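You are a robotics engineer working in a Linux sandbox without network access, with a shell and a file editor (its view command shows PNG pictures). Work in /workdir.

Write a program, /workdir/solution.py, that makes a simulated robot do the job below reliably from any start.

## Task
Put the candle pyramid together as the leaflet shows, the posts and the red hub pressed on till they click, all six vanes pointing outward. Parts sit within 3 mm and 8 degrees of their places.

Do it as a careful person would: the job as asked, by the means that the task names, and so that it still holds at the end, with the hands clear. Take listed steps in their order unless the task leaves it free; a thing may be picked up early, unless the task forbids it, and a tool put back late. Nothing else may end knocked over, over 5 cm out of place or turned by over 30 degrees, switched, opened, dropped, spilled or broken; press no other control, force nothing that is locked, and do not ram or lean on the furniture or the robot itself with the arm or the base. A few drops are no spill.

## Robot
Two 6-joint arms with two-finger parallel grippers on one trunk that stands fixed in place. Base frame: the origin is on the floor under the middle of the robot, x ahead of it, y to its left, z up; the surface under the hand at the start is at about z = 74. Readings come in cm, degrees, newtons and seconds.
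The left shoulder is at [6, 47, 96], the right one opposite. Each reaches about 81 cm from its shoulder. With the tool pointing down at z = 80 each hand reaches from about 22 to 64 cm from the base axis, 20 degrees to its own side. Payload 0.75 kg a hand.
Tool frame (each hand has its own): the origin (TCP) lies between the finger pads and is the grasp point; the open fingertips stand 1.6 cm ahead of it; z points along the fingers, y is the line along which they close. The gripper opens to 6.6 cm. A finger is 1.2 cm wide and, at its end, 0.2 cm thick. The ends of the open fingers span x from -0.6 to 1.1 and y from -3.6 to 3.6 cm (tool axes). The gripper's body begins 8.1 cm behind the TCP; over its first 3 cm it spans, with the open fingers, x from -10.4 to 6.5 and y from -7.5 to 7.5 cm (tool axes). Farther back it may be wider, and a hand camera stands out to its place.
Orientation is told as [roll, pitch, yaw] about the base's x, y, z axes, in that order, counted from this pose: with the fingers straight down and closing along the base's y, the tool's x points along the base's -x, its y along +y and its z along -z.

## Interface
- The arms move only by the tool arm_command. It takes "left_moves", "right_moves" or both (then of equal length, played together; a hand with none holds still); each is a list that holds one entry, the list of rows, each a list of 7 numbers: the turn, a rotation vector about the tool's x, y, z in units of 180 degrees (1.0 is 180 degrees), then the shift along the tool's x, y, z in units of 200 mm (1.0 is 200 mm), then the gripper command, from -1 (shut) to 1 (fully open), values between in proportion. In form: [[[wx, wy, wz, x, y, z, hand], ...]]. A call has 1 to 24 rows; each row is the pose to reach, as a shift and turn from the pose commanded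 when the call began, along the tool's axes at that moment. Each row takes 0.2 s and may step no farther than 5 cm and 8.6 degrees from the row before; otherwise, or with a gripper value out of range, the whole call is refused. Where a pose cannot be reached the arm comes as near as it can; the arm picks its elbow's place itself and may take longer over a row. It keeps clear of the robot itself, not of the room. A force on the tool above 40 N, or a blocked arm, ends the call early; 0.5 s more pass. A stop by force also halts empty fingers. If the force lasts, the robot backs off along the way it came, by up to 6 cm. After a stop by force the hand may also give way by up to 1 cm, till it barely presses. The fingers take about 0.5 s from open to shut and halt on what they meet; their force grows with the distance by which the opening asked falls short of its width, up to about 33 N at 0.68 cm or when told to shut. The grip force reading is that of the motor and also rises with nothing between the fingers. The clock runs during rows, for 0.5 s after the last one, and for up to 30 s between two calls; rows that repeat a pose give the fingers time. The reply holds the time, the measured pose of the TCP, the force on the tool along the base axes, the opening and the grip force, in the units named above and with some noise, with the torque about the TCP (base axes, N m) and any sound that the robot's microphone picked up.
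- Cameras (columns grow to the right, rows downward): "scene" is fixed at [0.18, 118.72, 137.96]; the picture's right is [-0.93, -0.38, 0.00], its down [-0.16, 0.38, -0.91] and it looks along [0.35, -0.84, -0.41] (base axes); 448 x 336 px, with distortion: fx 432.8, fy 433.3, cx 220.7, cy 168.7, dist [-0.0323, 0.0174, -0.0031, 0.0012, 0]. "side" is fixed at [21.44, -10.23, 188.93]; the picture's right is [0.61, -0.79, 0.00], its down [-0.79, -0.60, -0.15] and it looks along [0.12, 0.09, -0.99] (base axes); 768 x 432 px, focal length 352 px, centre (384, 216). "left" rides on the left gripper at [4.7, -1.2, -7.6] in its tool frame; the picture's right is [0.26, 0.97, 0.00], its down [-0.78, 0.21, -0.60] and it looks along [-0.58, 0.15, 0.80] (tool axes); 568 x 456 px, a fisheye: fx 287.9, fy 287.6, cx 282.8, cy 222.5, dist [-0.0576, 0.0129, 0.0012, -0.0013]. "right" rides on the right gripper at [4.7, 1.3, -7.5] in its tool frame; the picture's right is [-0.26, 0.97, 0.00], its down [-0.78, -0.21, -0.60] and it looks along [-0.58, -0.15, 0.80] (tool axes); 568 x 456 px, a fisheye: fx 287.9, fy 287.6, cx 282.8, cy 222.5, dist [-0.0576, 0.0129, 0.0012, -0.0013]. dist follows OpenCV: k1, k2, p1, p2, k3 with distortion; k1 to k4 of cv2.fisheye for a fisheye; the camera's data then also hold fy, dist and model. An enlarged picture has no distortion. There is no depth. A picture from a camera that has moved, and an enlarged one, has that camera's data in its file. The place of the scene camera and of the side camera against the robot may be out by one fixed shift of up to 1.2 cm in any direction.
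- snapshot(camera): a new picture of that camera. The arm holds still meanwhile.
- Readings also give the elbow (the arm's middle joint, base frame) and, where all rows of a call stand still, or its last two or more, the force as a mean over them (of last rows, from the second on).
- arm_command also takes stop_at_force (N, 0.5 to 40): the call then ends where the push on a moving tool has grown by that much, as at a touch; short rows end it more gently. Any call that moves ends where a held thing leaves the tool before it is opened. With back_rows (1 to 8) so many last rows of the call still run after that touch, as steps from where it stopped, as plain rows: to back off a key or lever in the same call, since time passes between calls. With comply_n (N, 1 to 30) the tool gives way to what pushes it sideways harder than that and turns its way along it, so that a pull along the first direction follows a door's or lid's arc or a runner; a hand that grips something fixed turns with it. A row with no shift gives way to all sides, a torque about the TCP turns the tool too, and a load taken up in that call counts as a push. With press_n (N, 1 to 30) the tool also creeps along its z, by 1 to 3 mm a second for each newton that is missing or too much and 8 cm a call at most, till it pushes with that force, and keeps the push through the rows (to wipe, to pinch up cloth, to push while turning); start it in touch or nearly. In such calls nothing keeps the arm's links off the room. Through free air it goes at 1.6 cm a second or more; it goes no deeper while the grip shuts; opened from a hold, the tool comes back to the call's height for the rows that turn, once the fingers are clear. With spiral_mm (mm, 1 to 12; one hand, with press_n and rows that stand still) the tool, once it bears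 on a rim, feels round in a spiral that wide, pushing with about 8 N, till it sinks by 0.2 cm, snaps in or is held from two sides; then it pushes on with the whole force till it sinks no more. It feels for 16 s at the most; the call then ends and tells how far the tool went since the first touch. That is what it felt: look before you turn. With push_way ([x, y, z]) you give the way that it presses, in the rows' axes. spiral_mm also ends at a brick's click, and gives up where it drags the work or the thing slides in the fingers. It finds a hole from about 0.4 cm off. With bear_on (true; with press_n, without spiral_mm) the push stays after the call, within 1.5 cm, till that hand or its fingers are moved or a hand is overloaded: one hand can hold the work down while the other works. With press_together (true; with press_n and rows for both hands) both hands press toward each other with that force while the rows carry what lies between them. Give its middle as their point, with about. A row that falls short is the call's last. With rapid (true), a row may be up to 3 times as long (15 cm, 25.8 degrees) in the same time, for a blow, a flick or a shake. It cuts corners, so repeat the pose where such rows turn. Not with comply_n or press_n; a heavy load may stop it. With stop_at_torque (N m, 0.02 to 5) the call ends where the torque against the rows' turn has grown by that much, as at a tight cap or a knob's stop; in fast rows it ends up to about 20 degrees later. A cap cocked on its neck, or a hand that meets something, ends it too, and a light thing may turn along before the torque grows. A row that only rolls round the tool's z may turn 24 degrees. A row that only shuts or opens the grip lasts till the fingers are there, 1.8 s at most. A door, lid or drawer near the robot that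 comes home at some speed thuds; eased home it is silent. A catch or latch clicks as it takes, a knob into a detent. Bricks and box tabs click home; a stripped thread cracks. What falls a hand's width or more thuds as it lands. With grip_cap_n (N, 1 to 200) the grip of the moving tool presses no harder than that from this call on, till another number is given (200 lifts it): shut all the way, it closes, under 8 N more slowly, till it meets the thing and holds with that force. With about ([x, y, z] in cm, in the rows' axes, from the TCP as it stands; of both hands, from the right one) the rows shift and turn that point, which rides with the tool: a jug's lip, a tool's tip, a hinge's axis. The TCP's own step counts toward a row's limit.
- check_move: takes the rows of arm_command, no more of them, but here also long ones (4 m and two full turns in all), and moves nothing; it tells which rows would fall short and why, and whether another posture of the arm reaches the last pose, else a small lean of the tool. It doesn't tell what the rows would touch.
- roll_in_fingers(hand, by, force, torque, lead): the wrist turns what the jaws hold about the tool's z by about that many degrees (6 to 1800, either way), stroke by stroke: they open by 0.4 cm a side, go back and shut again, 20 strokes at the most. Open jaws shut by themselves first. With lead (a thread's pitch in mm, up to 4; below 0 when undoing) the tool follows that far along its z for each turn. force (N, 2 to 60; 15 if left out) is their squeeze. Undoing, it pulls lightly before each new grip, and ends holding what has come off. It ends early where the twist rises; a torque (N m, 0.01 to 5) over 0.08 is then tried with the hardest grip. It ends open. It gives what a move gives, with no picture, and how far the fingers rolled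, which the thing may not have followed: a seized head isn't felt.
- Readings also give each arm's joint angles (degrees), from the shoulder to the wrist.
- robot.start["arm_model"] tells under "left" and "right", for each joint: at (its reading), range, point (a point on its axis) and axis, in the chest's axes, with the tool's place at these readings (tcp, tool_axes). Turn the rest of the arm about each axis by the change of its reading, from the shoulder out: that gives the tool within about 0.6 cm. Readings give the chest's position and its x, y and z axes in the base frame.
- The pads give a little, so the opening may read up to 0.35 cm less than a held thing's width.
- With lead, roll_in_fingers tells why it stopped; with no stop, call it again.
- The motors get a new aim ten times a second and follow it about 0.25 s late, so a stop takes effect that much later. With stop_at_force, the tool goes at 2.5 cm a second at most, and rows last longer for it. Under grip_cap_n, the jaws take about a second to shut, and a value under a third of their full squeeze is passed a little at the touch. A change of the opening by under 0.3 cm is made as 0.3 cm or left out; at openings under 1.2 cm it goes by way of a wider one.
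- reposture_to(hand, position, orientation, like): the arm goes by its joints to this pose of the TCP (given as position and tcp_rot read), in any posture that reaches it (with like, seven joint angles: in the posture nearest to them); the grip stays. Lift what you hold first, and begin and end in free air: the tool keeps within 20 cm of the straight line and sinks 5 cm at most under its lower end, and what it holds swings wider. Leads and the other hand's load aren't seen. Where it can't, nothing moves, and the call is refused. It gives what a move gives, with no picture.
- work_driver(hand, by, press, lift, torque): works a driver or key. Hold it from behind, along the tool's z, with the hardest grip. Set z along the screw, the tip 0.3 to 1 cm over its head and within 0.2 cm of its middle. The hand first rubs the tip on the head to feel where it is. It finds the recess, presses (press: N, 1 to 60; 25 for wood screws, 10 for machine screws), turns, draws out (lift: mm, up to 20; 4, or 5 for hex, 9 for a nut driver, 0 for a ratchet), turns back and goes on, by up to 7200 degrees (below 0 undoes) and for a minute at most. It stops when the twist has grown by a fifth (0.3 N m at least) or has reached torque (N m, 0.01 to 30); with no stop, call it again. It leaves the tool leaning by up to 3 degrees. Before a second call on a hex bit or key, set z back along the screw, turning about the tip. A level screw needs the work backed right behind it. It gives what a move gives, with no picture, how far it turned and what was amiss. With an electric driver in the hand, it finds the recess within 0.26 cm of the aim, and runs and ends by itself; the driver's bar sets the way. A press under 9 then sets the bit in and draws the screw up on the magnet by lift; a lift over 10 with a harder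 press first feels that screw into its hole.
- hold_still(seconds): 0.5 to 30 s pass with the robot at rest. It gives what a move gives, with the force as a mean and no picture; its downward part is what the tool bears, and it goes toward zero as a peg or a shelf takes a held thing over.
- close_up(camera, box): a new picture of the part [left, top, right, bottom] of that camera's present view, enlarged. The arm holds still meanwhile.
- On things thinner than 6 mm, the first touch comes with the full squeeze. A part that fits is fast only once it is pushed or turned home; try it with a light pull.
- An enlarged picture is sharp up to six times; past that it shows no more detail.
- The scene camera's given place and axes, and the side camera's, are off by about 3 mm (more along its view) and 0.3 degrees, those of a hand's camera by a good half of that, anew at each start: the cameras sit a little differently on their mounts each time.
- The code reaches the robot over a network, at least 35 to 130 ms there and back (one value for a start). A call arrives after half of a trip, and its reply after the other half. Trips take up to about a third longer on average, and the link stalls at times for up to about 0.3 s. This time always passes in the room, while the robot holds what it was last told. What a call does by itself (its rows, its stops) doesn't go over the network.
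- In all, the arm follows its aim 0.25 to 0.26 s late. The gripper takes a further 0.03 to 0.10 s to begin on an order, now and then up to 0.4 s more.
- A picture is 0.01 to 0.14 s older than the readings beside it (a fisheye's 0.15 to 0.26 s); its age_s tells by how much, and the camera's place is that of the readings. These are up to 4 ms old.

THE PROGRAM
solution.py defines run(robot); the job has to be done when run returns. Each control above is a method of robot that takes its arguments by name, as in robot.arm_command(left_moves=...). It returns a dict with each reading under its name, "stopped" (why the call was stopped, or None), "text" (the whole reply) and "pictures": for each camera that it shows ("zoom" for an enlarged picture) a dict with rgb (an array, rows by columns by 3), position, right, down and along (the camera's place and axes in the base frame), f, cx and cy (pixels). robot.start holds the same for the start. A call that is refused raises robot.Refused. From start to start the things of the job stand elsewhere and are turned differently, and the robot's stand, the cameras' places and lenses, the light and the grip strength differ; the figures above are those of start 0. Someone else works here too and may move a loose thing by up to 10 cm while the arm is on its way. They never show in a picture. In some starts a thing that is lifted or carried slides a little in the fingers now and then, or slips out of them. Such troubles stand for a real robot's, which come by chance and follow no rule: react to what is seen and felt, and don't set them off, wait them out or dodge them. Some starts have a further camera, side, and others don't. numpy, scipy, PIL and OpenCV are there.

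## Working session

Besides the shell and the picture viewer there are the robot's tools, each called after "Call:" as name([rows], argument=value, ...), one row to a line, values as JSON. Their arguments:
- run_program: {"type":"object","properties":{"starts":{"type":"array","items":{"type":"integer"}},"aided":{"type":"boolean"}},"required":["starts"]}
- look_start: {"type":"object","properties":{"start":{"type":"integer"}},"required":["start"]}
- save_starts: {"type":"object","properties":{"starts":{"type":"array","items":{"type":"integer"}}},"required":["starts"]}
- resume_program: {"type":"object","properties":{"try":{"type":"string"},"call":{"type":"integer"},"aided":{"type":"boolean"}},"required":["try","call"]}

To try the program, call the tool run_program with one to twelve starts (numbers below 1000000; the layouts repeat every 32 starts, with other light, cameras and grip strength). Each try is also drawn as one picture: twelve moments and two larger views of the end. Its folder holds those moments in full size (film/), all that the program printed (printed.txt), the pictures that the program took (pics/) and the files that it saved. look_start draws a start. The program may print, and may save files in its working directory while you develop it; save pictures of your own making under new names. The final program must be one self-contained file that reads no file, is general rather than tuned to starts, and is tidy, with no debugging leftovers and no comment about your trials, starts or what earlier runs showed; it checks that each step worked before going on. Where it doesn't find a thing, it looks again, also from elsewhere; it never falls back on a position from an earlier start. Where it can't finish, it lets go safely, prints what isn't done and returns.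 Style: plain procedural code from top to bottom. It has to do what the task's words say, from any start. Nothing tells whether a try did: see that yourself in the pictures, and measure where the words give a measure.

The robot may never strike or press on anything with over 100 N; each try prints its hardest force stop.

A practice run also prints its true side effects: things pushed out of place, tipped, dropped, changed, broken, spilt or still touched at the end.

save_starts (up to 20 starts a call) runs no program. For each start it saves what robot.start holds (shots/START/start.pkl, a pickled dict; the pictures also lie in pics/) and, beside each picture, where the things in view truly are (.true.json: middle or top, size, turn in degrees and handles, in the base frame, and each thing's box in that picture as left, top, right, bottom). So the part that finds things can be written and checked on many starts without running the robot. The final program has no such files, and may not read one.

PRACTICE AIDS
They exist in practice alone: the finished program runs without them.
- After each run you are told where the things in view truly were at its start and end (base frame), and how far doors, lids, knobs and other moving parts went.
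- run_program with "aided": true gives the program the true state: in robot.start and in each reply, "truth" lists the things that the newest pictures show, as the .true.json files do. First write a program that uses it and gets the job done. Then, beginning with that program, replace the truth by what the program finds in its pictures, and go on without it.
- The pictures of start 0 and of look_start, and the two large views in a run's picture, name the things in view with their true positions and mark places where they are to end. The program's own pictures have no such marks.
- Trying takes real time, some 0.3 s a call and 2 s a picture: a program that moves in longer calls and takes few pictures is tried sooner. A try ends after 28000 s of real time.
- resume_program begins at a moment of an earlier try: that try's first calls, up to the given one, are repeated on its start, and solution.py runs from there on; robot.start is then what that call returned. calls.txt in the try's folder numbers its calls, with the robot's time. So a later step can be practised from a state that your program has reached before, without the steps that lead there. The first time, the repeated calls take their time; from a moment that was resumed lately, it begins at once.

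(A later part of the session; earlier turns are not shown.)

```bash
cd /workdir; cat src/g_room.py src/h_plan.py
```

```text
# --------------------------------------------------------- keeping clear of things

FAR = 2.5


def box_corners(xs, ys, zs):
    return np.array([(x, y, z) for x in xs for y in ys for z in zs], float)


def cloud_of(bodies, spacing):
    """Points on the faces of convex bodies."""
    points = []
    for corners in bodies:
        for a, b, c in corners[ConvexHull(corners).simplices]:
            count = int(1.5 * max(norm(b - a), norm(c - b), norm(a - c)) / spacing) + 1
            u, v = np.mgrid[:count + 1, :count + 1].reshape(2, -1) / count
            points.append((a + u[:, None] * (b - a) + v[:, None] * (c - a))[u + v < 1.001])
    points = np.vstack(points)
    return points[np.unique((points / spacing).round(), axis=0, return_index=True)[1]].astype(np.float32)


def solid(bodies, spacing):
    corners = np.vstack(bodies)
    return Record(planes=np.array([piece(c) for c in bodies], np.float32), corners=corners, low=corners.min(0),
                  high=corners.max(0), bodies=bodies, cloud=cloud_of(bodies, spacing))


def finger_corners(span):
    cuts = ((1.6, -0.5, 0.85, 0, 0.2), (-4.3, -2.7, 2.8, 0.3, 3.1), (-7, -2.7, 2.8, 0.3, 3.1))
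    finger = np.vstack([box_corners((x0, x1), (span / 2 + y0, span / 2 + y1), [z]) for z, x0, x1, y0, y1 in cuts])
    return [finger, finger * [1, -1, 1]]


@lru_cache(None)
def hand_solid(span):
    """The fingers as they are, and the rest of the hand with some room around it."""
    camera_box = np.vstack([box_corners([x], (-3, 3), zs) for x, zs in ((-11.2, (-9.1, -13.2)), (-6, (-10.8, -14.2)),
                                                                        (-3, (-10.8, -13.5)))])
    return solid(finger_corners(span) + [box_corners((-2.7, 2.7), (-7.9, 7.9), (-6.7, -10.6)),
                                         box_corners((2, 6.9), (-3.1, 3.1), (-6.6, -10.3)), camera_box,
                                         box_corners((-4.3, 3.6), (-3.4, 3.4), (-8.5, -24))], 1.0)


SOLIDS = {kind: solid(S.corners, {"base": 0.6, "leaflet": 1.3}.get(kind, 0.35 if kind in STEPS else 0.5))
          for kind, S in SHAPES.items()}
SWEEP = np.array([polar(r, a, z) for r in np.arange(5, 11.7, 1.1) for a in range(0, 360, 6) for z in (2.58 - r / 10, 2.58 + r / 10)])
STAND = cloud_of([box_corners((14, 18), (-58, 58), (74, 84))], 1.2)


def gap(body, T, cloud):
    """The distance from a solid at the pose T to the nearest point of the cloud, up to FAR."""
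    local = (cloud - T[:3, 3].astype(np.float32)) @ T[:3, :3].astype(np.float32)
    local = local[((local > body.low - FAR) & (local < body.high + FAR)).all(1)]
    if not len(local):
        return FAR
    planes = body.planes.transpose(1, 0, 2)
    return min(FAR, (planes[..., :3] @ local.T + planes[..., 3:]).max(0).min())


def pose_of(part):
    if part.holder:
        return part.holder.pose @ part.grip
    return pose_of(part.parent) @ part.seat if part.parent else part.pose


def arm_cloud(arm, q, span):
    elbow, wrist, T, _ = links(arm.shoulder, q)
    middles = np.vstack([np.linspace(arm.shoulder, elbow, 9), np.linspace(elbow, wrist, 9)])
    return np.vstack([apply(T, hand_solid(round(span, 1)).cloud)] + [middles + 4 * way for way in (*np.eye(3), *-np.eye(3))])


def room_of(world, without=(), more=()):
    """What a hand has to keep clear of."""
    clouds = [apply(pose_of(part), SOLIDS[part.kind].cloud) for part in world.parts if part not in without]
    return Record(cloud=np.vstack([STAND, world.fixtures, *clouds, *more]).astype(np.float32), table=world.table)


def room_for(world, arm):
    other = other_arm(world, arm)
    return room_of(world, [arm.load], [arm_cloud(other, other.q, other.opening)])


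def sweep_of_vanes(world):
    """Where the seated vanes may be if the rotor has turned unseen."""
    hub = first_of(world, "hub")
    return [Record(cloud=apply(pose_of(hub), SWEEP).astype(np.float32), table=0)] if hub and riders(world, hub) else []


def other_arm(world, arm):
    return world.arms["left" if arm.side == "right" else "right"]


def free_arms(world, spot):
    return sorted((arm for arm in world.arms.values() if not arm.load), key=lambda arm: norm(arm.shoulder - spot))


def body_gap(room, body, T):
    return min(gap(body, T, room.cloud), (body.corners @ T[2, :3]).min() + T[2, 3] - room.table)


def arm_gap(room, arm, q, span, load=None):
    """How far the forearm, the hand and what it holds stay from everything else."""
    elbow, wrist, T, _ = links(arm.shoulder, q)
    least = body_gap(room, hand_solid(round(span, 1)), T)
    if load and least > 0:
        least = min(least, body_gap(room, SOLIDS[load.kind], T @ load.grip))
    if least > 0:
        way, off = unit(elbow - wrist).astype(np.float32), room.cloud - wrist.astype(np.float32)
        along = off @ way
        near = np.einsum("ij,ij->i", off, off) - along ** 2 + (along - np.clip(along, 0, FOREARM)) ** 2
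        least = min(least, np.sqrt(max(near.min(), 0)) - 4.5)
    return least


def travel(arm, q0, q1):
    """About how far any point of the hand goes between two postures."""
    return norm((q1 - q0) * [1.0, 1.0, 0.8, 0.35, 0.38, 0.25])


def route(world, arm, goal, span, margin):
    """Postures that lead clear of everything to the goal, or None."""
    rooms = [room_for(world, arm), *sweep_of_vanes(world)]
    rooms += [Record(cloud=STAND, table=world.table + world.unknown)] * int(world.unknown > 0)
    ends = [arm.q, goal]
    end_gaps = np.array([[arm_gap(room, arm, q, span, arm.load) for q in ends] for room in rooms])

    def free(q):
        wanted = (end_gaps - 0.15 + [margin ** 2 / 20 * travel(arm, q, end) for end in ends]).min(1)
        return all(arm_gap(room, arm, q, span, arm.load) >= min(least, margin) for room, least in zip(rooms, wanted))

    def passable(q0, q1):
        shares = np.linspace(0, 1, int(travel(arm, q0, q1) / 1.5) + 3)[1:-1]
        return all(free(q0 + share * (q1 - q0)) for share in world.chance.permutation(shares))

    nodes, lengths = list(ends), {}
    for batch in range(4):
        for end in ends:
            T = links(arm.shoulder, end)[2]
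            for up, back in ((4, 0), (9, 0), (16, 3), (24, 6), (0, 5), (3, 10), (10, 12)):
                shift = up * EZ - back * T[:3, 2] + world.chance.normal(0, 2 * batch, 3)
                q = nearest_posture(arm, shifted(T, shift) @ spin(world.chance.normal(0, 8 * batch, 3)), end)
                if q is not None and free(q):
                    nodes.append(q)
        while True:
            table = [[lengths.get((min(i, k), max(i, k)), travel(arm, a, b) + 6) for k, b in enumerate(nodes)]
                     for i, a in enumerate(nodes)]
            total, before = dijkstra(table, indices=0, return_predecessors=True)
            if not np.isfinite(total[1]):
                break
            chain = [1]
            while chain[0]:
                chain.insert(0, before[chain[0]])
            legs = [leg for leg in map(tuple, np.sort([chain[:-1], chain[1:]], 0).T) if leg not in lengths]
            for i, k in legs:
                lengths[i, k] = table[i][k] if passable(nodes[i], nodes[k]) else np.inf
                if np.isinf(lengths[i, k]):
                    break
            else:
                return [nodes[k] for k in chain[1:]]
    return None


# ------------------------------------------------------------ choosing grasps

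def pinches(point, closing, toward, leans, width, cost=0.0, depth=0.0, final=True):
    """Grasps on a point that lies depth ahead of the TCP, leaning about the closing line.

    pose is the tool in the part's frame as it comes, shut as it holds; a final grasp can put the part in."""
    grasps = []
    for lean in leans:
        z = turn(lean * np.asarray(closing)) @ toward
        for y in (closing, -closing):
            x = np.cross(y, z)
            T = frame(point - depth * z - 0.1 * x, np.stack([x, y, z], 1))
            grasps.append(Record(pose=T, shut=T, width=width, cost=cost + 0.8 * (x[2] > 0.2), final=final))
            grasps[-1].plain = grasps[-1]
    return grasps


def upright_pinches(spots, leans):
    return [g for height, width, cost, depth in spots for lean in leans
            for g in pinches(height * EZ, EY, -EZ, [lean], width, cost + height * np.sin(np.radians(lean)) ** 2 / 8, depth)]


def askew(grasps, point, angles, axis=EX):
    """The grasps, and the same turned about an axis of the part, or with None about the tool's x.

    The fingers set the part right as they shut."""
    return grasps + [Record(**{**vars(g), "cost": g.cost + 0.2 + (a / 35) ** 2, "width": g.width + abs(a) / 35,
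                               "pose": nudged(g.pose, np.r_[a * (g.pose[:3, 0] if axis is None else axis), ORIGIN], point)})
                     for g in grasps for a in angles]


def vane_pinches():
    """On the head's sides, for putting it in; on the peg, the head's length or the blade, for picking it up."""
    head, peg, middle = 1.05 * EZ, -0.55 * EZ, 0.38 * EZ
    sideways = [*range(30, 151, 15), *range(-150, -29, 15)]
    grasps = askew(pinches(head, EY, -EZ, range(-60, 61, 15), 1.2, 0, 0.8), head, (-25, -13, 13, 25))
    grasps += askew(pinches(peg, EX, EZ, range(-135, 136, 15), 0.66, 1.0, 1.3, False), peg, (-30, -15, 15, 30), EZ)
    grasps += askew(pinches(middle, EZ, EX, sideways, 3.2, 1.5, 1.3, False), middle, (-14, 14))
    grasps += askew(pinches(1.18 * EZ, EX, -EZ, range(-45, 46, 15), 1.13, 2.5, 2.05, False), 1.6 * EZ, (-26, -13, 13, 26), None)
    across, normal = PITCH[:3, 1], PITCH[:3, 2]
    for along, out in ((4.8, 0.4), (6.8, 1.0)):
        for sign in (1, -1):
            point = along * EX + 1.18 * EZ - sign * out * across
            grasps += askew(pinches(point, normal, sign * across, sign * np.arange(-60, 81, 20), 0.25, 0.3, 0.6, False),
                            point, (-45, -33, -18, 18, 33, 45))
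    for along, width in ((4.5, 3.1), (7.3, 4.2)):
        grasps += pinches(along * EX + 1.18 * EZ, across, normal, np.add(sideways, 90), width, 2.0, 1.1, False)
    return grasps


LEANS = (0, 15, 25, 35, 45, 55, 65, 75, 85, 95, 110, 130, 150, 180)
GRASPS = {
    "turntable": upright_pinches([(13.5, 0.5, 0, 0), (10, 0.5, 0.2, 0), (3.6, 1.6, 1, 0.8)], LEANS),
    "tree": upright_pinches([(2.7, 2.3, 0, 0), (2.7, 2.3, 0.6, 0.9), (4.1, 1.7, 1, 0.7)], LEANS),
    "post": upright_pinches([(9.3, 1.6, 0, 0), (6.5, 1.6, 0, 0), (12.4, 1.8, 0.6, 0), (4.3, 1.6, 0.5, 0),
                             (9.3, 1.6, 1, 1.0), (4.3, 1.6, 1.2, 1.0), (12.4, 1.8, 1.4, 0.9)], LEANS),
    "crown": [g for along in (3.3, 5) for g in pinches(along * EX + 0.55 * EZ, EY, -EZ, range(-180, 180, 10), 2.4, 0, 1.3)],
    "hub": upright_pinches([(2.35, 2.2, 0, 0.9)], LEANS[:7])
    + askew(pinches(3.3 * EY + 0.7 * EZ, EZ, -EY, (-40, 0, 40), 1.4, 1, 0.6, False), 3.3 * EY + 0.7 * EZ, (-20, 20)),
    "vane": vane_pinches(),
    "candle": upright_pinches([(5.3, 1.35, 0, 0), (5.5, 1.35, 0.7, 1.1), (2.2, 1.35, 1.2, 1.1)], LEANS),
}
BLADE_SPOT = np.array([3.8, 0, 1.18])
HANDLES = {"turntable": upright_pinches([(13.5, 0.5, 0, 0), (10, 0.5, 0.2, 0)], LEANS[:9]),
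           "hub": askew(pinches(BLADE_SPOT, EY, -EZ, range(-60, 76, 15), 2.9, 0, 0.2), BLADE_SPOT, (-20, 20)),
           "base": upright_pinches([(1.05, 2.1, 0, 1.2)], LEANS[:7])}
SPINS = {"base": 15, "turntable": 15, "tree": 15, "post": 15, "crown": 120, "hub": 15, "vane": 360, "candle": 10}
HOVER = {"turntable": 2.4, "tree": 2.0, "post": 2.4, "crown": 6.3, "hub": 2.2, "vane": 2.2, "candle": 2.5}
CLICKING = ("post", "hub")
BACK = 5.0


def spins(kind):
    return np.array([spin(a * EZ) for a in range(0, 360, SPINS[kind])])


def open_span(width, room=2.0):
    return min(width + room, FULL_OPENING)


def backed(T, distance):
    return shifted(T, -distance * T[:3, 2])


def stance_cost(room, arm, q, span, rise):
    """What it costs in nearness to things to come in along the fingers to q, and to rise from there."""
    T, cost = links(arm.shoulder, q)[2], 0.0
    for pose, wanted in ((T, 0.7), (backed(T, BACK / 2), 1.2), (backed(T, BACK), 1.8), (shifted(T, rise * EZ), 1.2)):
        near = nearest_posture(arm, pose, q)
        if near is None or abs(near - q).max() > 45 or abs(near[4]) < 8 or near[2] < 18:
            return np.inf
        least = arm_gap(room, arm, near, span)
        if least < 0.03:
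            return np.inf
        cost += 1.5 * max(1 - least / wanted, 0) ** 2
    return cost


def push_cost(arm, poses):
    """What it costs that a push with a leaning tool twists the soft wrist."""
    lean, out = HAND_LENGTH * poses[:, :2, 2], unit(poses[:, :2, 3] - arm.shoulder[:2])
    return 0.07 * abs((lean * out).sum(1)) + 0.25 * abs((lean * out[:, ::-1] * [1, -1]).sum(1))


def best_stance(room, arm, poses, span, rise, limit=np.inf, pushing=False):
    """The cheapest of the tool poses, with its posture and cost."""
    q, strain = easiest_postures(arm.shoulder, poses)
    strain = strain + pushing * push_cost(arm, poses)
    best = Record(cost=np.inf)
    for k in np.argsort(strain):
        if strain[k] + 0.05 >= min(best.cost, limit):
            break
        cost = strain[k] + stance_cost(room, arm, q[k], span, rise)
        if cost < best.cost:
            best = Record(cost=cost, pose=poses[k], q=q[k], index=k)
    return best


for kind, grasps in GRASPS.items():
    grasps[:] = [g for g in grasps if all(
        gap(hand_solid(round(open_span(g.width, 1.2), 1)), backed(g.pose, back), SOLIDS[kind].cloud) > 0.1
        for back in (0, 1.5, 3))]
```

```bash
cd /workdir; cat src/h2_ways.py src/j_act.py src/k_do.py
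```

```text
# ------------------------------------------------- planning a part's way to its seat

HAND_OVER_COST, SET_DOWN_COST = 3.0, 14.0
MEETING_SPOTS = np.array([(x, y, z) for x in (31, 38) for y in (-12, 0, 12) for z in (90, 98, 107)], float)
MEETINGS = np.array([frame(MEETING_SPOTS[k % len(MEETING_SPOTS)], R)
                     for k, R in enumerate(Rotation.random(6000, random_state=0).as_matrix())])
NO_WAY, BY_THE_TABLE = Record(cost=np.inf), Record(cost=SET_DOWN_COST, by=0)


def new_search(world, kind, seats):
    """What the planning for a kind of part keeps at hand. A setting is a turn of the rotor, with its cost."""
    carrier, middle = carrier_of(world, kind), first_of(world, "base").pose[:3, 3]
    moving = [p for p in world.parts if p.holder or p.kind == kind and is_loose(p) and norm(p.pose[:3, 3] - middle) < 12]
    spots = np.array([seat @ turned_by for seat in seats for turned_by in spins(kind)])
    search = Record(world=world, kind=kind, spots=spots, settings=[], known={}, least={})
    can_turn = kind == "tree" or kind == "vane" and bool(riders(world, carrier))
    for by in [0] + [30, -30, 60, -60, 90, -90, 120, -120, 150, -150, 180] * can_turn:
        turn_in_mind(carrier, by)
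        cost = (1.5 + abs(by) / 60 + world.spoiled.get("swing", 0)) * (by != 0)
        search.settings.append(Record(by=by, cost=cost, room=room_of(world, moving), goals=pose_of(carrier) @ spots))
        turn_in_mind(carrier, -by)
    goals, costs = (np.array([getattr(s, name) for s in search.settings]) for name in ("goals", "cost"))
    for arm in world.arms.values():
        least = {g: (easiest_postures(arm.shoulder, goals @ g.shut)[1].min(1) + costs).min()
                 for g in GRASPS[kind] if g.final and g.plain is g}
        search.least[arm] = np.array([least.get(g.plain, np.inf) for g in GRASPS[kind]])
    return search


def way_in(search, arm, hold, limit):
    """How an arm can put the part into a seat as it holds it, and by how much the rotor has to be turned for that."""
    best, key = NO_WAY, (arm.side, "place")
    for setting in search.settings if hold.final else []:
        effort = setting.cost + search.world.spoiled.get(key, 0)
        stance = best_stance(setting.room, arm, setting.goals @ hold.shut, open_span(hold.width, 1), HOVER[search.kind],
                             min(best.cost, limit) - effort, search.kind in CLICKING)
        if effort + stance.cost < best.cost:
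            best = Record(cost=effort + stance.cost, act="place", key=key, by=setting.by, stance=stance,
                          seat=search.spots[stance.index])
    return best


@lru_cache(100000)
def hands_apart(first, second, turned_by):
    """Whether two hands on one part keep clear of each other as one comes and the other goes."""
    second = turned_grasp(second, spin(turned_by * EZ))
    for staying, moving in ((first, second), (second, first)):
        cloud = apply(staying.shut, hand_solid(round(staying.width, 1)).cloud).astype(np.float32)
        hand = hand_solid(round(open_span(moving.width), 1))
        if any(gap(hand, backed(moving.shut, back), cloud) < 0.7 for back in (0, BACK / 2, BACK)):
            return False
    return True


def meeting(search, giver, hold, grasp, limit):
    """The postures of both arms for a hand-over."""
    taker, room = other_arm(search.world, giver), search.settings[0].room
    poses = MEETINGS @ frame(-MIDDLES[search.kind])
    (giving, first), (taking, second) = (easiest_postures(a.shoulder, poses @ g.shut)
                                         for a, g in ((giver, hold), (taker, grasp)))
    costs = 0.5 * (first + second) + (MEETINGS[:, 2, 3] - 90) / 40
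    for k in np.argsort(costs)[:40]:
        if costs[k] >= limit:
            break
        sides = ((giver, giving[k], hold, taker, taking[k]), (taker, taking[k], grasp, giver, giving[k]))
        if all(stance_cost(room, arm, q, FULL_OPENING, 0) == 0
               and arm_gap(Record(cloud=arm_cloud(other, beside, 0), table=0), arm, q, g.width) > 0.3
               for arm, q, g, other, beside in sides):
            if body_gap(room, SOLIDS[search.kind], poses[k]) > 2:
                return Record(cost=costs[k], giving=giving[k], taking=taking[k])
    return NO_WAY


def way_on(search, arm, hold, passes, limit=np.inf):
    """The cheapest way from a hold to a seat, with up to so many hand-overs."""
    best, searched = search.known.get((arm, hold, passes), (NO_WAY, -np.inf))
    if best.cost < searched or limit <= searched:
        return best
    best, other = way_on(search, arm, hold, 0, limit) if passes else way_in(search, arm, hold, limit), other_arm(search.world, arm)
    if passes:
        grasps, turns = GRASPS[search.kind], range(0, 360, max(45, SPINS[search.kind]))
        least = np.minimum(search.least[other], HAND_OVER_COST + search.least[arm].min() if passes > 1 else np.inf)
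        facing = np.array([g.shut[:3, 2] for g in grasps]) @ np.transpose([hold.shut[:3, 2] @ turn(a * EZ) for a in turns])
        costs = [g.cost + search.world.spoiled.get((other.side, g), 0) if g.plain is g else np.inf for g in grasps]
        efforts = HAND_OVER_COST + np.array(costs)[:, None] + 0.4 * facing
        bounds = efforts + least[:, None]
        for k, t in zip(*np.unravel_index(np.argsort(bounds, None), bounds.shape)):
            allowed = min(best.cost - 0.5, limit, 18)
            if bounds[k, t] >= allowed:
                break
            if hands_apart(hold, grasps[k], turns[t]):
                rest = way_on(search, other, grasps[k], passes - 1, allowed - efforts[k, t])
                if efforts[k, t] + rest.cost < allowed:
                    grasp = turned_grasp(grasps[k], spin(turns[t] * EZ))
                    place = meeting(search, arm, hold, grasp, allowed - efforts[k, t] - rest.cost)
                    if place.cost < np.inf:
                        best = Record(cost=efforts[k, t] + rest.cost + place.cost, act="pass", key=(other.side, grasps[k]),
                                      by=rest.by, grasp=grasp, meeting=place)
    search.known[arm, hold, passes] = best, limit
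    return best


def turned_grasp(grasp, turned_by):
    return Record(**{**vars(grasp), "pose": turned_by @ grasp.pose, "shut": turned_by @ grasp.shut})


def pick_options(search, part):
    """The grasps on a loose part, each with the least that its whole way can cost.

    Where room is short, a grasp may be taken with a narrower opening or a little higher.
    A part that is stuck in its seat has to be drawn out as it was put in."""
    world, grasps, options = search.world, GRASPS[part.kind], []
    stuck = norm(search.settings[0].goals[:, :3, 3] - part.pose[:3, 3], axis=1).min() < STEPS[part.kind].depth
    room = room_of(world, [part])
    room.table = min(room.table, corners_of(part)[:, 2].min()) - 0.05
    poses = part.pose @ spins(part.kind) @ np.array([g.pose for g in grasps])[:, None]
    for arm in world.arms.values():
        passed = HAND_OVER_COST + min(search.least[other_arm(world, arm)].min(), HAND_OVER_COST + search.least[arm].min())
        passed = min(passed, SET_DOWN_COST)
        strains = easiest_postures(arm.shoulder, poses)[1].min(1)
        for grasp, tools, strain, least in zip(grasps, poses, strains, np.minimum(search.least[arm], passed)):
            low = tools[:, 2, 3].min() < room.table + 4
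            variants = [(0, 0), (0.9, 0)] + [(0, 0.3), (0.9, 0.3), (0.5, 0.6)] * int(low)
            for narrower, higher in variants if grasp.final or not stuck else []:
                effort = grasp.cost + world.spoiled.get((part, arm.side, grasp), 0) + 1.5 * narrower + 3 * higher
                options.append(Record(bound=effort + strain + least, effort=effort, least=least, part=part, room=room, arm=arm,
                                      grasp=grasp, width=grasp.width - narrower, tools=tools, higher=higher))
    return options


def way_up(search, parts):
    """The cheapest way for one of the loose parts; it begins with picking it up.

    From a tight spot, a part may have to be set down in the open to be taken in another way."""
    best = NO_WAY
    for o in sorted((option for part in parts for option in pick_options(search, part)), key=lambda option: option.bound):
        allowed = best.cost - 0.3 - o.effort
        if o.bound - o.effort >= allowed:
            break
        stance = best_stance(o.room, o.arm, frame(o.higher * EZ) @ o.tools, open_span(o.width), 3, allowed - o.least)
        if stance.cost + o.least < allowed:
            rest = way_on(search, o.arm, o.grasp.plain, 2, min(allowed - stance.cost, SET_DOWN_COST))
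            rest = rest if rest.cost < SET_DOWN_COST else BY_THE_TABLE
            if stance.cost + rest.cost < allowed:
                grasp = turned_grasp(o.grasp, spins(search.kind)[stance.index])
                grasp.width = o.width
                best = Record(cost=o.effort + stance.cost + rest.cost, act="pick", key=(o.part, o.arm.side, o.grasp), by=rest.by,
                              part=o.part, arm=o.arm, grasp=grasp, stance=stance)
    return best


# ------------------------------------------------------------- getting around

SIGHT = unit([-0.26, 0, 0.96])
VIEW_TURNS = np.array([tool_turn(tilt, heading, roll) for heading in range(-180, 180, 12)
                       for roll, tilts in ((0, (-10, 5, 20, 35, 50, 62)), (180, (20, 35, 50, 65, 80))) for tilt in tilts])


def go(world, arm, goal, span=None):
    """Takes the arm round everything to a posture. Where the wrist is straight, it goes by its joints."""
    span = arm.span if span is None else span
    width = arm.opening if arm.load else max(span, arm.opening)
    path = next(filter(None, (route(world, arm, goal, width, margin) for margin in (2.0, 1.3, 0.7))), None)
    if path is None:
        other = other_arm(world, arm)
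        return not other.load and not is_parked(other) and goal is not arm.rest and park(world, other) and go(world, arm, goal, span)
    pending = []
    for a, b in zip([arm.q, *path], path):
        steps = np.linspace(a, b, 60)
        straight = np.flatnonzero(abs(steps[:, 4]) < 8)
        if len(straight):
            entry, way_out = steps[max(straight[0] - 1, 0)], steps[min(straight[-1] + 1, 59)]
            if straight[0] and follow(arm, pending + [entry], rest=0, span=span):
                return False
            if any(anchor(arm, q) for q in np.linspace(entry, way_out, int(travel(arm, entry, way_out) / 15) + 2)[1:]):
                return False
            pending = []
        pending.append(b)
    return not follow(arm, pending, span=span)


def glide(arm, T, pace, free=True):
    """Moves the tool straight to T."""
    path = straight_path(arm, arm.q, T)
    return "out of reach" if path is None else follow(arm, path, pace, free=free)


def is_parked(arm):
    return travel(arm, arm.q, arm.rest) < 3


def park(world, arm):
    return is_parked(arm) or go(world, arm, arm.rest)


def make_way(world, arm, q):
    """Parks the other arm if it is idle and near to the posture q of this one."""
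    other = other_arm(world, arm)
    apart = cKDTree(arm_cloud(other, other.q, 0)[::8]).query(arm_cloud(arm, q, 0)[::8])[0].min()
    if apart < 10 and not other.load:
        park(world, other)


def viewpoint(world, arm, points, dip, distances=(17, 21, 27), shown=()):
    """A posture from which the arm's camera sees the points, looking down by about dip."""
    focus, room = points.mean(0), room_for(world, arm)
    sights = np.tile(VIEW_TURNS @ SIGHT, (len(distances), 1))
    eyes = focus - sights * np.repeat(distances, len(VIEW_TURNS))[:, None]
    poses = np.tile(np.eye(4), (len(eyes), 1, 1))
    poses[:, :3, :3] = np.tile(VIEW_TURNS, (len(distances), 1, 1))
    poses[:, :3, 3] = eyes - poses[:, :3, :3] @ arm.mount[:3, 3]
    q, costs = easiest_postures(arm.shoulder, poses)
    costs = 0.5 * costs + norm(eyes - focus, axis=1) / 8 + ((np.degrees(np.arcsin(-sights[:, 2])) - dip) / 14) ** 2
    costs += np.nan_to_num(norm(q - arm.q, axis=1)) / 200
    other = other_arm(world, arm)
    pieces = np.concatenate([hand_solid(round(other.opening, 1)).planes @ inv(other.pose)]
                            + [SOLIDS[p.kind].planes @ inv(pose_of(p)) for p in world.parts if p not in shown])
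    ahead = Record(table=room.table, cloud=apply(shifted(other.pose, -4 * EZ), hand_solid(3).cloud).astype(np.float32))
    best, goal, rooms = np.inf, None, [room, ahead, *sweep_of_vanes(world)]
    for k in np.argsort(costs):
        if costs[k] >= best:
            break
        cost = costs[k] + 6 * hidden(points, eyes[k], pieces).mean()
        if cost < best and all(arm_gap(r, arm, q[k], FULL_OPENING, arm.load) > 2.4 for r in rooms):
            best, goal = cost, q[k]
    return goal


def watch(world, arm, points, dip, distances=(17, 21, 27), shown=()):
    """Takes an arm to where its camera sees the points."""
    goal = viewpoint(world, arm, points, dip, distances, shown)
    return goal is not None and go(world, arm, goal, None if arm.load else FULL_OPENING)


# ------------------------------------------------------ gripping and handing over

EMPTY, BEARING_FORCE = 0.04, 16
# Light round parts are carried in a light grip, so that the pads do not shoot one away if it slips.
CARRYING_GRIP = {"tree": 10, "post": 10, "candle": 10}


def settle(arm, point, tolerance=0.15):
    """Steers the TCP to a point, or till the fingers bear on something. Returns how far off it stays."""
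    for _ in range(3):
        if norm(point - arm.pose[:3, 3]) > tolerance and arm.force[2] < BEARING_FORCE:
            if steer(arm, [arm.pose[:3, 3]], point - arm.pose[:3, 3], weights=(1, 1, 1)):
                return np.inf
    return norm(point - arm.pose[:3, 3])


def reach_for(world, arm, part, grasp, q):
    """Brings the open fingers round a part, by sight.

    Returns None, or its pose as this hand sees it: without and with a round part's turn about its axis."""
    T, start, views = links(arm.shoulder, q)[2], pose_of(part), []
    make_way(world, arm, q)
    if not go(world, arm, nearest_posture(arm, backed(T, BACK), q), open_span(grasp.width)):
        return None
    slack = (4, 4, 4, 0.6, 0.6, 0.6) if part.holder else (4, 4, 6, 1, 1, 0.3)
    for back, search, widest in ((1.8, 2.5, 60 * (part.kind in SYMMETRY)), (0, 0, 0)):
        views.append(look_at(arm, part))
        found = refit(world, views, part, slack, search, widest)
        if not found.sure or is_loose(part) and overlaps(part.kind, found.pose, [p for p in world.parts if p is not part]):
            part.lost = not part.holder
            return None
        believe(world, part, found.pose)
        goal = (found.pose @ inv(start) if riders(world, part) else motion_of(part.kind, start, found.pose)) @ T
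        if norm(goal[:3, 3] - T[:3, 3]) > 2 or norm(turn_of(inv(T) @ goal)) > 20:
            return None
        if glide(arm, backed(goal, back), 0.8 + back / 3) or not back and settle(arm, goal[:3, 3]) > 0.7:
            glide(arm, backed(arm.pose, BACK / 2), 1.0, free=False)
            return None
    return motion_of(part.kind, start, found.pose) @ start, found.pose


def shut_on(arm, part, grasp, seen):
    """Shuts the fingers. Returns where that leaves the part in them, or None if they hold nothing of its width."""
    set_fingers(arm, 0, 5, CARRYING_GRIP.get(part.kind, FULL_GRIP))
    if not max(0.6 * grasp.plain.width - 0.75, EMPTY) <= arm.opening < grasp.plain.width + 0.5:
        return None
    plain, grip = inv(grasp.shut) @ grasp.pose @ inv(arm.pose) @ np.array(seen)
    return shifted(grip, -(plain @ grasp.shut)[1, 3] * EY)


def take_hold(arm, part, grasp, grip):
    part.holder, part.grip, part.grasp, arm.load = arm, grip, grasp, part


def let_go(arm, wider=1.4):
    """Opens the fingers a little and draws them back."""
    set_fingers(arm, open_span(max(arm.opening, 0.3), wider), 4)
    for back in (BACK, BACK / 2):
        if glide(arm, backed(arm.pose, back), 1.0) != "out of reach":
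            break


def still_held(world, arm):
    """Checks by the opening and by sight that the hand has its part, and how."""
    part = arm.load
    seen = see_hold(world, arm, [look_at(arm, part)])
    if arm.opening < (EMPTY if part.grasp.plain.width < 1 else 0.3) and not (seen and part.kind == "vane"):
        part.pose, part.holder, part.lost, arm.load = pose_of(part), None, True, None
    return arm.load is part


def pick(world, part, way):
    arm, grasp = way.arm, way.grasp
    seen = reach_for(world, arm, part, grasp, way.stance.q)
    if seen is None:
        return False
    grip = shut_on(arm, part, grasp, seen)
    if grip is None:
        part.lost = True
        let_go(arm)
        return False
    take_hold(arm, part, grasp, grip)
    part.failures = 0
    glide(arm, shifted(arm.pose, 3.5 * EZ), 1.0, free=False)
    return True


def hand_over(world, part, way):
    giver, taker = part.holder, other_arm(world, part.holder)
    make_way(world, giver, way.meeting.giving)
    if not go(world, giver, way.meeting.giving):
        return False
    seen = reach_for(world, taker, part, way.grasp, way.meeting.taking)
    if seen is None:
        return False
    grip = shut_on(taker, part, way.grasp, seen)
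    if grip is None:
        let_go(taker)
        return False
    giver.load = None
    take_hold(taker, part, way.grasp, grip)
    let_go(giver)
    return True


def hold_of(part):
    """The grasp as it is by the last measurement."""
    G = inv(part.grip)
    hold = Record(pose=G, shut=G, width=max(part.holder.opening, 0.2) + 0.2, final=part.grasp.final)
    hold.plain = hold
    return hold
```

```bash
cd /workdir; cat src/o_mend.py src/p_job.py src/i2_find.py
```

```text
# ------------------------------------------------------------ when things go wrong

# The seated parts that a passing hand could knock out.
EXPOSED = ("vane", "candle")


def views_of(views, part):
    """The nearest views that have the part in them."""
    spot = apply(pose_of(part), MIDDLES[part.kind])
    showing = [view for view in views if in_sight(view, project(view, spot), 25)]
    return sorted(showing, key=lambda view: norm(view.pose[:3, 3] - spot))[:6]


def find_base_again(world, views):
    base, spot = first_of(world, "base"), spot_base(views)
    if spot is not None:
        base.pose = shifted(base.pose, (spot - base.pose)[:3, 3] * [1, 1, 0])
        found = refit(world, views_of(views, base), base, (1, 1, 8, 1, 1, 0.2), 0, 60)
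        if found.sure:
            base.pose, base.lost = found.pose, False


def seat_if_home(world, part):
    """A part that counts as loose but is seen in a free seat counts as seated."""
    carrier = carrier_of(world, part.kind)
    for seat in free_seats(world, part.kind) if is_seated(carrier) else []:
        off = inv(pose_of(carrier) @ seat) @ part.pose
        lean = angle(off[:3, 2], EZ) if part.kind in ROUND else min(norm(turn_of(off @ T)) for T in spins(part.kind))
        if is_home(part.kind, norm(off[:2, 3]), abs(off[2, 3]), lean):
            part.parent, part.seat = carrier, seat @ spin(turn_of(off)[2] * (part.kind in ROUND) * EZ)


def check_known(world, views):
    """Fits the known parts in the views. Loose ones that are gone count as lost; returns the doubtful seated ones."""
    base, doubtful = first_of(world, "base"), []
    if base.lost:
        find_base_again(world, views)
    for part in [base] + [p for kind in STEPS for p in world.parts if p.kind == kind and not p.holder]:
        seeing = views_of(views, part)
        if len(seeing) < 2:
            continue
        carries = part.kind in ("base", "turntable", "hub") and not is_loose(part)
        found = refit(world, seeing, part, (4, 4, 6, 0.5, 0.5, 0.4), 0, 180 * carries * (part is not base), SHAPES)
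        if found.count < 60:
            continue
        off = norm(apply(found.pose, found.pivot) - apply(pose_of(part), found.pivot))
        there = found.score > (LEAST_SCORE[part.kind] if part.lost and is_loose(part) else 0.33) and off < (0.6 if part.parent else 2)
        if there and (carries or is_loose(part)):
            believe(world, part, found.pose)
        part.lost = not there and not part.parent
        if there and is_loose(part):
            seat_if_home(world, part)
        if part.parent and not there and part.kind in EXPOSED:
            doubtful.append(part)
    return doubtful


def look_closer(world, parts):
    """Looks at seated parts from near by; those that are not home count as loose again."""
    for part in parts:
        if part.parent:
            sits_well(world, part, [])


def look_for_lost(world):
    """Looks for what is lost: near where it was, then farther round. What stays lost is forgotten."""
    spots = np.array([pose_of(part)[:3, 3] for part in world.parts if part.lost] or [TABLE_SPOTS.mean(0)])
    apart = norm((TABLE_SPOTS[:, None] - spots)[..., :2], axis=2).min(1)
    views = []
    for radius, count in ((14, 4), (28, 6), (200, 10)):
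        if any(part.lost for part in world.parts) or radius > 100:
            for arm in free_arms(world, spots[0])[:1 if radius < 20 else 2]:
                views += tour(world, arm, TABLE_SPOTS[apart < radius], count, (26, 42), [])
            look_closer(world, check_known(world, views))
            if take_stock(world, views) and not any(part.lost for part in world.parts):
                break
    world.parts = [part for part in world.parts if not (part.lost and is_loose(part))]
    for part in world.parts:
        part.lost = False


def set_down(world, arm):
    """Lays the held part on a free spot of the mat. Returns whether it did."""
    part, room, count = arm.load, room_for(world, arm), 3000
    turns = np.array([tool_turn(*a) for a in world.chance.uniform((-10, -180, -180), (70, 180, 180), (count, 3))])
    poses = np.array([frame(ORIGIN, R @ part.grip[:3, :3]) for R in turns])
    poses[:, :2, 3] = world.chance.uniform(world.mat[0] + 8, np.minimum(world.mat[1] - 8, 62), (count, 2))
    poses[:, 2, 3] = world.table + 0.25 - (poses[:, 2, :3] @ SOLIDS[part.kind].corners.T).min(1)
    tools = poses @ inv(part.grip)
    q, strain = easiest_postures(arm.shoulder, tools)
    costs = strain + poses[:, 2, :3] @ MIDDLES[part.kind] + poses[:, 2, 3] + norm(tools[:, :3, 3] - arm.pose[:3, 3], axis=1) / 40
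    costs -= np.minimum(cKDTree(room.cloud).query(poses[:, :3, 3])[0], 14) / 5
    for k in np.argsort(costs)[:np.isfinite(costs).sum()]:
        if gap(SOLIDS[part.kind], poses[k], room.cloud) >= FAR and stance_cost(room, arm, q[k], open_span(arm.opening), 4) < 1.5:
            if not go(world, arm, nearest_posture(arm, shifted(tools[k], 4 * EZ), q[k])) or glide(arm, tools[k], 1.0, free=False):
                return False
            part.pose, part.holder, part.lost, arm.load = pose_of(part), None, True, None
            let_go(arm)
            return True
    return False


def missing_clicks(world):
    seated = sum(part.kind in CLICKING and part.parent is not None for part in world.parts)
    return seated - sum(arm.clicks for arm in world.arms.values())


def press_again(world):
    """Presses once more on what is likeliest to lack its click; on a post by way of the crown, once that is on."""
    part = min((p for p in world.parts if p.kind in CLICKING and p.parent), key=lambda p: p.pressed)
    part.pressed += 1
    top, turns = part, spins(part.kind)
    if part.kind == "post" and not free_seats(world, "crown"):
        top = first_of(world, "crown")
        turns = [spin((bearing_of(part.seat[:3, 3]) - bearing_of(top.seat[:3, 0])) * EZ)]
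    grasps = [turned_grasp(grasp, T) for grasp in GRASPS[top.kind] if grasp.final for T in turns]
    poses, span = pose_of(top) @ np.array([grasp.pose for grasp in grasps]), open_span(max(grasp.width for grasp in grasps))
    stance, arm = min(((best_stance(room_of(world), arm, poses, span, 0, pushing=True), arm) for arm in world.arms.values()),
                      key=lambda pair: pair[0].cost)
    if stance.cost < np.inf and reach_for(world, arm, top, grasps[stance.index], stance.q):
        set_fingers(arm, 0, 5)
        press_home(world, top, arm, [arm])
        let_go(arm)


def inspect(world):
    """Looks at the finished pyramid from all round. Returns whether every part is still in its place."""
    base = first_of(world, "base")
    points = apply(base.pose, [polar(8, bearing, z) for bearing in range(0, 360, 60) for z in (3, 19)])
    views = [view for arm in world.arms.values() for view in tour(world, arm, points, 4, (27, 40), [])]
    look_closer(world, check_known(world, views))
    return not any(free_seats(world, kind) for kind in STEPS)


# ------------------------------------------------------------------ the job

PATIENCE = 32


def seats_to_fill(world, kind):
    """The free seats; of the posts' seats the farthest, since a post is in the way of those behind it."""
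    seats, base = free_seats(world, kind), first_of(world, "base")
    return [max(seats, key=lambda seat: (base.pose @ seat)[0, 3])] if kind == "post" else seats


def next_way(world, kind):
    """The part to go on with, and what to do with it."""
    search, held = new_search(world, kind, seats_to_fill(world, kind)), [part for part in world.parts if part.holder]
    if held:
        return Record(**vars(way_on(search, held[0].holder, hold_of(held[0]), 2)), part=held[0])
    return way_up(search, [part for part in world.parts if part.kind == kind and is_loose(part)])


def work_on(world, kind):
    """Takes the next step toward one more part of the kind in its place. A step that fails counts as dearer from then on."""
    way = next_way(world, kind)
    if np.isinf(way.cost):
        if not any(arm.load and set_down(world, arm) for arm in world.arms.values()):
            for part in world.parts:
                part.lost |= part.kind == kind and is_loose(part)
    elif way.by:
        swung = swing(world, carrier_of(world, kind), way.by)
        world.spoiled["swing"] = world.spoiled.get("swing", 0) + (0.3 if swung else 2)
    elif not {"pick": pick, "pass": hand_over, "place": place}[way.act](world, way.part, way):
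        world.spoiled[way.key] = world.spoiled.get(way.key, 0) + 1
        way.part.failures += 1


def cup_strain(world, base_pose):
    """How hard it is for the hands to get at the three cups from the side."""
    tools = np.array([frame(polar(8.8, 0, 5.5), tool_turn(tilt, heading))
                      for tilt in (65, 75, 85) for heading in range(120, 241, 15)])
    return sum(min(easiest_postures(arm.shoulder, base_pose @ spin(a * EZ) @ tools)[1].min(initial=10)
                   for arm in world.arms.values()) for a in (60, 180, 300))


def turn_base(world):
    """Turns the bare base so that no cup lies behind the pyramid, where no hand would get at it."""
    base = first_of(world, "base")
    for _ in range(4):
        costs = {by: cup_strain(world, base.pose @ spin(by * EZ)) + abs(by) / 40 for by in range(-60, 61, 5)}
        by = min(costs, key=costs.get)
        if costs[by] < costs[0] - 1.5:
            swing(world, base, by)
        if base.lost:
            look_for_lost(world)


def next_step(world):
    """Does what is next. Returns how much of the patience that takes if it leads nowhere, or 0 if all is done."""
    holding = [arm for arm in world.arms.values() if arm.load and still_held(world, arm)]
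    due = [kind for kind in STEPS if free_seats(world, kind)]
    if any(part.lost and not (holding and is_loose(part)) for part in world.parts):
        look_for_lost(world)
    elif holding and holding[0].load.failures < 5 and is_seated(carrier_of(world, holding[0].load.kind)):
        work_on(world, holding[0].load.kind)
    elif holding:
        holding[0].load.failures = 0
        set_down(world, holding[0])
    elif missing_clicks(world) > 0 and any(p.kind in CLICKING and p.parent and p.pressed < 2 for p in world.parts):
        press_again(world)
    elif not due:
        return 0 if inspect(world) else 1
    elif any(part.kind == due[0] and not part.parent for part in world.parts):
        work_on(world, due[0])
    else:
        look_for_lost(world)
        return 8
    return 1


def assemble(world):
    """Works through the leaflet till all is in place, or till many steps in a row have led nowhere."""
    most, patience, effort = 0, PATIENCE, 1
    while patience > 0 and effort:
        effort = next_step(world)
        seated = len(riders(world, first_of(world, "base")))
        patience -= effort
        if seated > most:
            most, patience, world.spoiled = seated, PATIENCE, {}


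def finish(world):
    """Lays down what is still held, takes the hands away and tells what is not done."""
    for arm in world.arms.values():
        if arm.load and not any(set_down(world, arm) for _ in range(3)):
            print("The", arm.side, "hand found no room to lay down the", arm.load.kind)
    for arm in 2 * list(world.arms.values()):
        park(world, arm)
    undone = [f"{len(free_seats(world, kind))} x {kind}" for kind in STEPS if free_seats(world, kind)]
    undone += [f"{missing_clicks(world)} x click"] * (missing_clicks(world) > 0)
    print("Not done: " + ", ".join(undone) if undone else "The pyramid is put together.")


def run(robot):
    world = new_world(robot)
    if survey(world):
        turn_base(world)
        assemble(world)
    else:
        print("The base was not found.")
    finish(world)


# ------------------------------------------------------ finding parts on the table

CELL, LAYER = 0.3, 0.45
FIELD_CORNER, FIELD_SIZE = np.array([12.0, -72.0]), (20, 280, 450)
FIELD_PAINTS = range(7)


def leaning(*tilts):
    return [turn(tilt * EY) for tilt in tilts]


# How many to look for, the main paint, the ways in which it may lie, its turns about the vertical,
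# and how far above the table it may rest.
LYING = {
    "leaflet": (1, "white", leaning(0), range(-30, 31, 3), [0]),
    "wide rack": (5, "rack", leaning(0), range(0, 180, 5), [0]),
    "long rack": (2, "rack", leaning(0), range(0, 180, 5), [0]),
    "turntable": (1, "white", leaning(0, 20, 107), range(0, 360, 15), [0.2, 2.4]),
    "tree": (3, "green", leaning(0, 80, 102), range(0, 360, 20), [0, 1.2, 2.4]),
    "post": (3, "wood", leaning(0, 10, 80, 90), range(0, 360, 8), [0.2, 2.4]),
    "crown": (1, "brown", leaning(0) + [turn(tilt * EY) @ turn(a * EZ) for tilt in (12, 165) for a in (0, 60)],
              range(0, 360, 10), [0, 2.4]),
    "hub": (1, "red", leaning(0, 20, 143, 180), range(0, 360, 30), [0, 2.4]),
    "vane": (6, "wood", [R @ turn(roll * EX) for R in leaning(-13, 0, 13) for roll in range(-180, 180, 26)],
             range(0, 360, 12), [0, 0.9, 2.4]),
    "candle": (3, "red", leaning(0, 75, 90, 105), range(0, 360, 15), [0, 2.4]),
}
RACKS = ("wide rack", "long rack")
LEAST_SCORE = {"leaflet": 0.42, "wide rack": 0.35, "long rack": 0.35, "turntable": 0.42, "tree": 0.42, "post": 0.38,
               "crown": 0.55, "hub": 0.5, "vane": 0.54, "candle": 0.61}


def mask_fingers(view):
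    for corners in finger_corners(view.opening):
        cv2.fillConvexPoly(view.blind, cv2.convexHull(project(view, apply(view.tool, corners)).astype(np.int32)), 1)


def paint_field(views, floor):
    """For each cell of the room over a floor, and each paint, how well the views agree that it has that paint."""
    sums = np.zeros(FIELD_SIZE + (8,), np.float32)
    for view in views:
        seen = 1 - cv2.resize(view.blind, None, fx=0.5, fy=0.5, interpolation=cv2.INTER_AREA).astype(np.float32)
        maps = np.stack([image * seen for image in paint_maps(view, FIELD_PAINTS)] + [seen], -1)
        to_pixels = np.array([[view.f, 0, view.centre[0] - 0.5], [0, view.f, view.centre[1] - 0.5], [0, 0, 2]]) @ view.pose[:3, :3].T
        cells = np.stack(np.meshgrid(*map(np.arange, FIELD_SIZE[1:]), indexing="ij"), -1) * CELL + FIELD_CORNER
        local = np.dstack([cells, np.full(FIELD_SIZE[1:], floor)]) - view.pose[:3, 3]
        weight = (np.clip((75 - norm(local, axis=2)) / 30, 0, 1) * (local @ view.pose[:3, 2] > 10)).astype(np.float32)
        for k, layer in enumerate(sums):
            H = to_pixels @ np.column_stack([CELL * EY, CELL * EX, np.r_[FIELD_CORNER, floor + k * LAYER] - view.pose[:3, 3]])
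            layer += weight[..., None] * cv2.warpPerspective(maps, H, FIELD_SIZE[:0:-1], flags=cv2.INTER_LINEAR | cv2.WARP_INVERSE_MAP)
    sums /= sums[..., 7:] + 0.3
    return np.moveaxis(sums, -1, 0)


def probes(kind, R, lift):
    """Points in and beside a part that rests in an attitude, with their paints and weights, and the part's pose."""
    T = frame(-R @ MIDDLES[kind], R)
    T = shifted(T, (lift - apply(T, SOLIDS[kind].corners)[:, 2].min()) * EZ)
    S, eye = placed(SHAPES[kind], T), 500 * EZ
    edges = S.edges[S.edges[:, 13] < 2]
    inner = np.vstack([np.c_[edges[:, :3] - 0.17 * (edges[:, 6:9] + edges[:, 9:12]), edges[:, 12]], S.flanks[:, [0, 1, 2, 8]]])
    rows = outline(S, eye)
    outer = np.c_[rows[:, :3] + 0.6 * unit(rows[:, 6:9] * [1, 1, 0]), rows[:, 9]][rows[:, 10] == 0]
    outer = outer[~hidden(outer[:, :3] - 30 * EZ, eye, S.pieces)]
    groups = []
    for points, count, weight in ((inner, 40, 1), (outer, 24, -0.6)):
        points = points[(points[:, 2] < (FIELD_SIZE[0] - 1) * LAYER) & (points[:, 3] < len(FIELD_PAINTS))]
        points = points[np.unique((points[:, :3] / 0.4).round(), axis=0, return_index=True)[1]]
        if len(points):
            chosen = np.random.default_rng(0).permutation(np.linspace(0, len(points) - 1, count).astype(int))
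            groups.append(np.c_[points[chosen], np.full(count, weight / count)])
    return np.vstack(groups), T


def mat_of(field):
    """The corners of the mat."""
    bare = cv2.morphologyEx((field[PAINTS.index("mat"), 0] > 0.5).astype(np.uint8), cv2.MORPH_OPEN, np.ones((9, 9)))
    cells = np.argwhere(bare)
    return FIELD_CORNER + CELL * np.array([cells.min(0), cells.max(0)])


def stands(T):
    return T[2, 2] > 0.995


def proposals(world, field, kind):
    """Poses in which a part would fill cells of its paint and have none beside it, the best first."""
    _, paint, attitudes, yaws, lifts = LYING[kind]
    likely = cv2.dilate(field[PAINTS.index(paint)].max(0), np.ones((3, 3)))
    for part in world.parts:
        if is_loose(part) and not part.lost and LYING[part.kind][1] == paint:
            for corners in SOLIDS[part.kind].bodies:
                cells = (apply(part.pose, corners)[:, :2] - FIELD_CORNER) / CELL
                cv2.fillConvexPoly(likely, cv2.convexHull(cells[:, ::-1].round().astype(np.int32)), 0)
    seeds = np.argwhere(likely[::2, ::2] > 0.55) * 2
    places = FIELD_CORNER + CELL * seeds
    seeds = seeds[(places > world.mat[0] - 3).all(1) & (places < world.mat[1] + [20, 3]).all(1)]
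    strides, flat, found = np.array(field.strides) // field.itemsize, field.ravel("K"), []
    for R in attitudes:
        for lift in lifts:
            points, T = probes(kind, R, lift)
            usual = stands(R) and lift == lifts[0]
            for yaw in yaws[:1] if kind in ROUND and stands(R) else yaws:
                cells = (apply(spin(yaw * EZ), points[:, :3]) / [CELL, CELL, LAYER]).round().astype(int)
                offsets = np.c_[points[:, 3].astype(int), cells[:, [2, 0, 1]]] @ strides
                spots = seeds[flat.take(seeds @ strides[2:] + offsets[:8, None], mode="clip").mean(0) > 0.4]
                scores = points[:, 4] @ flat.take(spots @ strides[2:] + offsets[:, None], mode="clip")
                for k in np.argsort(-scores)[:40 if usual else 12]:
                    found.append((scores[k] + 0.1 * usual, spots[k], yaw, T))
    found.sort(key=lambda entry: -entry[0])
    return np.array([frame([*(FIELD_CORNER + spot * CELL), world.table], turn(yaw * EZ)) @ T
                     for score, spot, yaw, T in found[:6000] if score > 0.25]).reshape(-1, 4, 4)


def overlaps(kind, T, parts):
    """Whether a part in this pose would reach deep into one of the parts."""
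    cloud = apply(T, SOLIDS[kind].cloud).astype(np.float32)
    for part in parts:
        planes, local = SOLIDS[part.kind].planes, apply(inv(pose_of(part)), cloud[::3])
        if norm(local.mean(0)) < 35:
            depth = (planes[..., :3] @ local.T + planes[..., 3:]).max(1).min(0)
            if (depth < (0.4 if part.kind == kind else -0.2)).mean() > (0.03 if kind in RACKS and part.kind in RACKS else 0.35):
                return True
    return False


def best_fit(world, views, kind, starts, known):
    """The best fit of a part, from several starting poses, to the nearest views."""
    middle, spot = MIDDLES[kind], apply(starts[0], MIDDLES[kind])
    views = [view for view in views if kind == "leaflet" or in_sight(view, project(view, spot))]
    views = sorted(views, key=lambda view: norm(view.pose[:3, 3] - spot))[:8]
    others = np.concatenate([np.zeros((0, SIDES + 4, 4))] + [SOLIDS[p.kind].planes @ inv(pose_of(p)) for p in known
                                                            if norm(pose_of(p)[:3, 3] - spot) < 16])
    slack = (10, 10, 10, 0.7, 0.7, 0.7) if kind in STEPS else (0.1, 0.1, 5, 1, 1, 0.05)

    def fitted(T):
        return fit(views, [guess(SHAPES[kind], T, slack, middle, others)], (12, 8, 5, 3, 2), most=250)

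    fits = [fitted(T) for T in starts]
    best = max(fits, key=lambda g: g.score)
    if kind == "vane":
        fits.append(fitted(best.pose @ frame(2.36 * EZ) @ spin(180 * EX)))
    if kind in ("post", "candle", "crown") and best.pose[2, 2] ** 2 > 0.9:
        upright = probes(kind, np.eye(3), LYING[kind][4][0])[1]
        R = turn(bearing_of(best.pose[:3, 0]) * EZ)
        fits.append(fitted(frame([*apply(best.pose, middle)[:2], world.table], R) @ upright))
    return max(fits, key=lambda g: g.score + 0.03 * stands(g.pose))


def find(world, views, field, kind, count):
    """Fits of up to so many parts of a kind that are not among the known ones."""
    known, least = [part for part in world.parts if not part.lost], LEAST_SCORE[kind]
    poses, middle = proposals(world, field, kind), MIDDLES[kind]
    marks = np.array([middle, middle + 3 * EZ] + [middle + 3 * EX] * (kind not in ROUND))
    found, tries = [], 2 * count + 6
    while len(poses) and tries and sum(g.score > least + 0.05 for g in found) < count:
        places = marks @ poses[:, :3, :3].transpose(0, 2, 1) + poses[:, None, :3, 3]
        near, starts = norm((places[:, 0] - places[0, 0])[:, :2], axis=1) < 2, []
        for k in [0, *np.flatnonzero(near & (poses[:, 2, 2] > 0.995))[:1], *np.flatnonzero(near)]:
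            if len(starts) < 4 and all(norm(places[k] - places[j], axis=1).max() > 1.6 for j in starts):
                starts.append(k)
        starts, poses = poses[starts], poses[~near]
        if not overlaps(kind, starts[0], known):
            best, tries = best_fit(world, views, kind, starts, known), tries - 1
            if best.score > least and best.views > 2 and not overlaps(kind, best.pose, known):
                found.append(best)
                known.append(new_part(kind, best.pose))
    return sorted(found, key=lambda g: -g.score)[:count]


def new_part(kind, pose):
    return Record(kind=kind, pose=pose, parent=None, holder=None, lost=False, pressed=0, failures=0)
```

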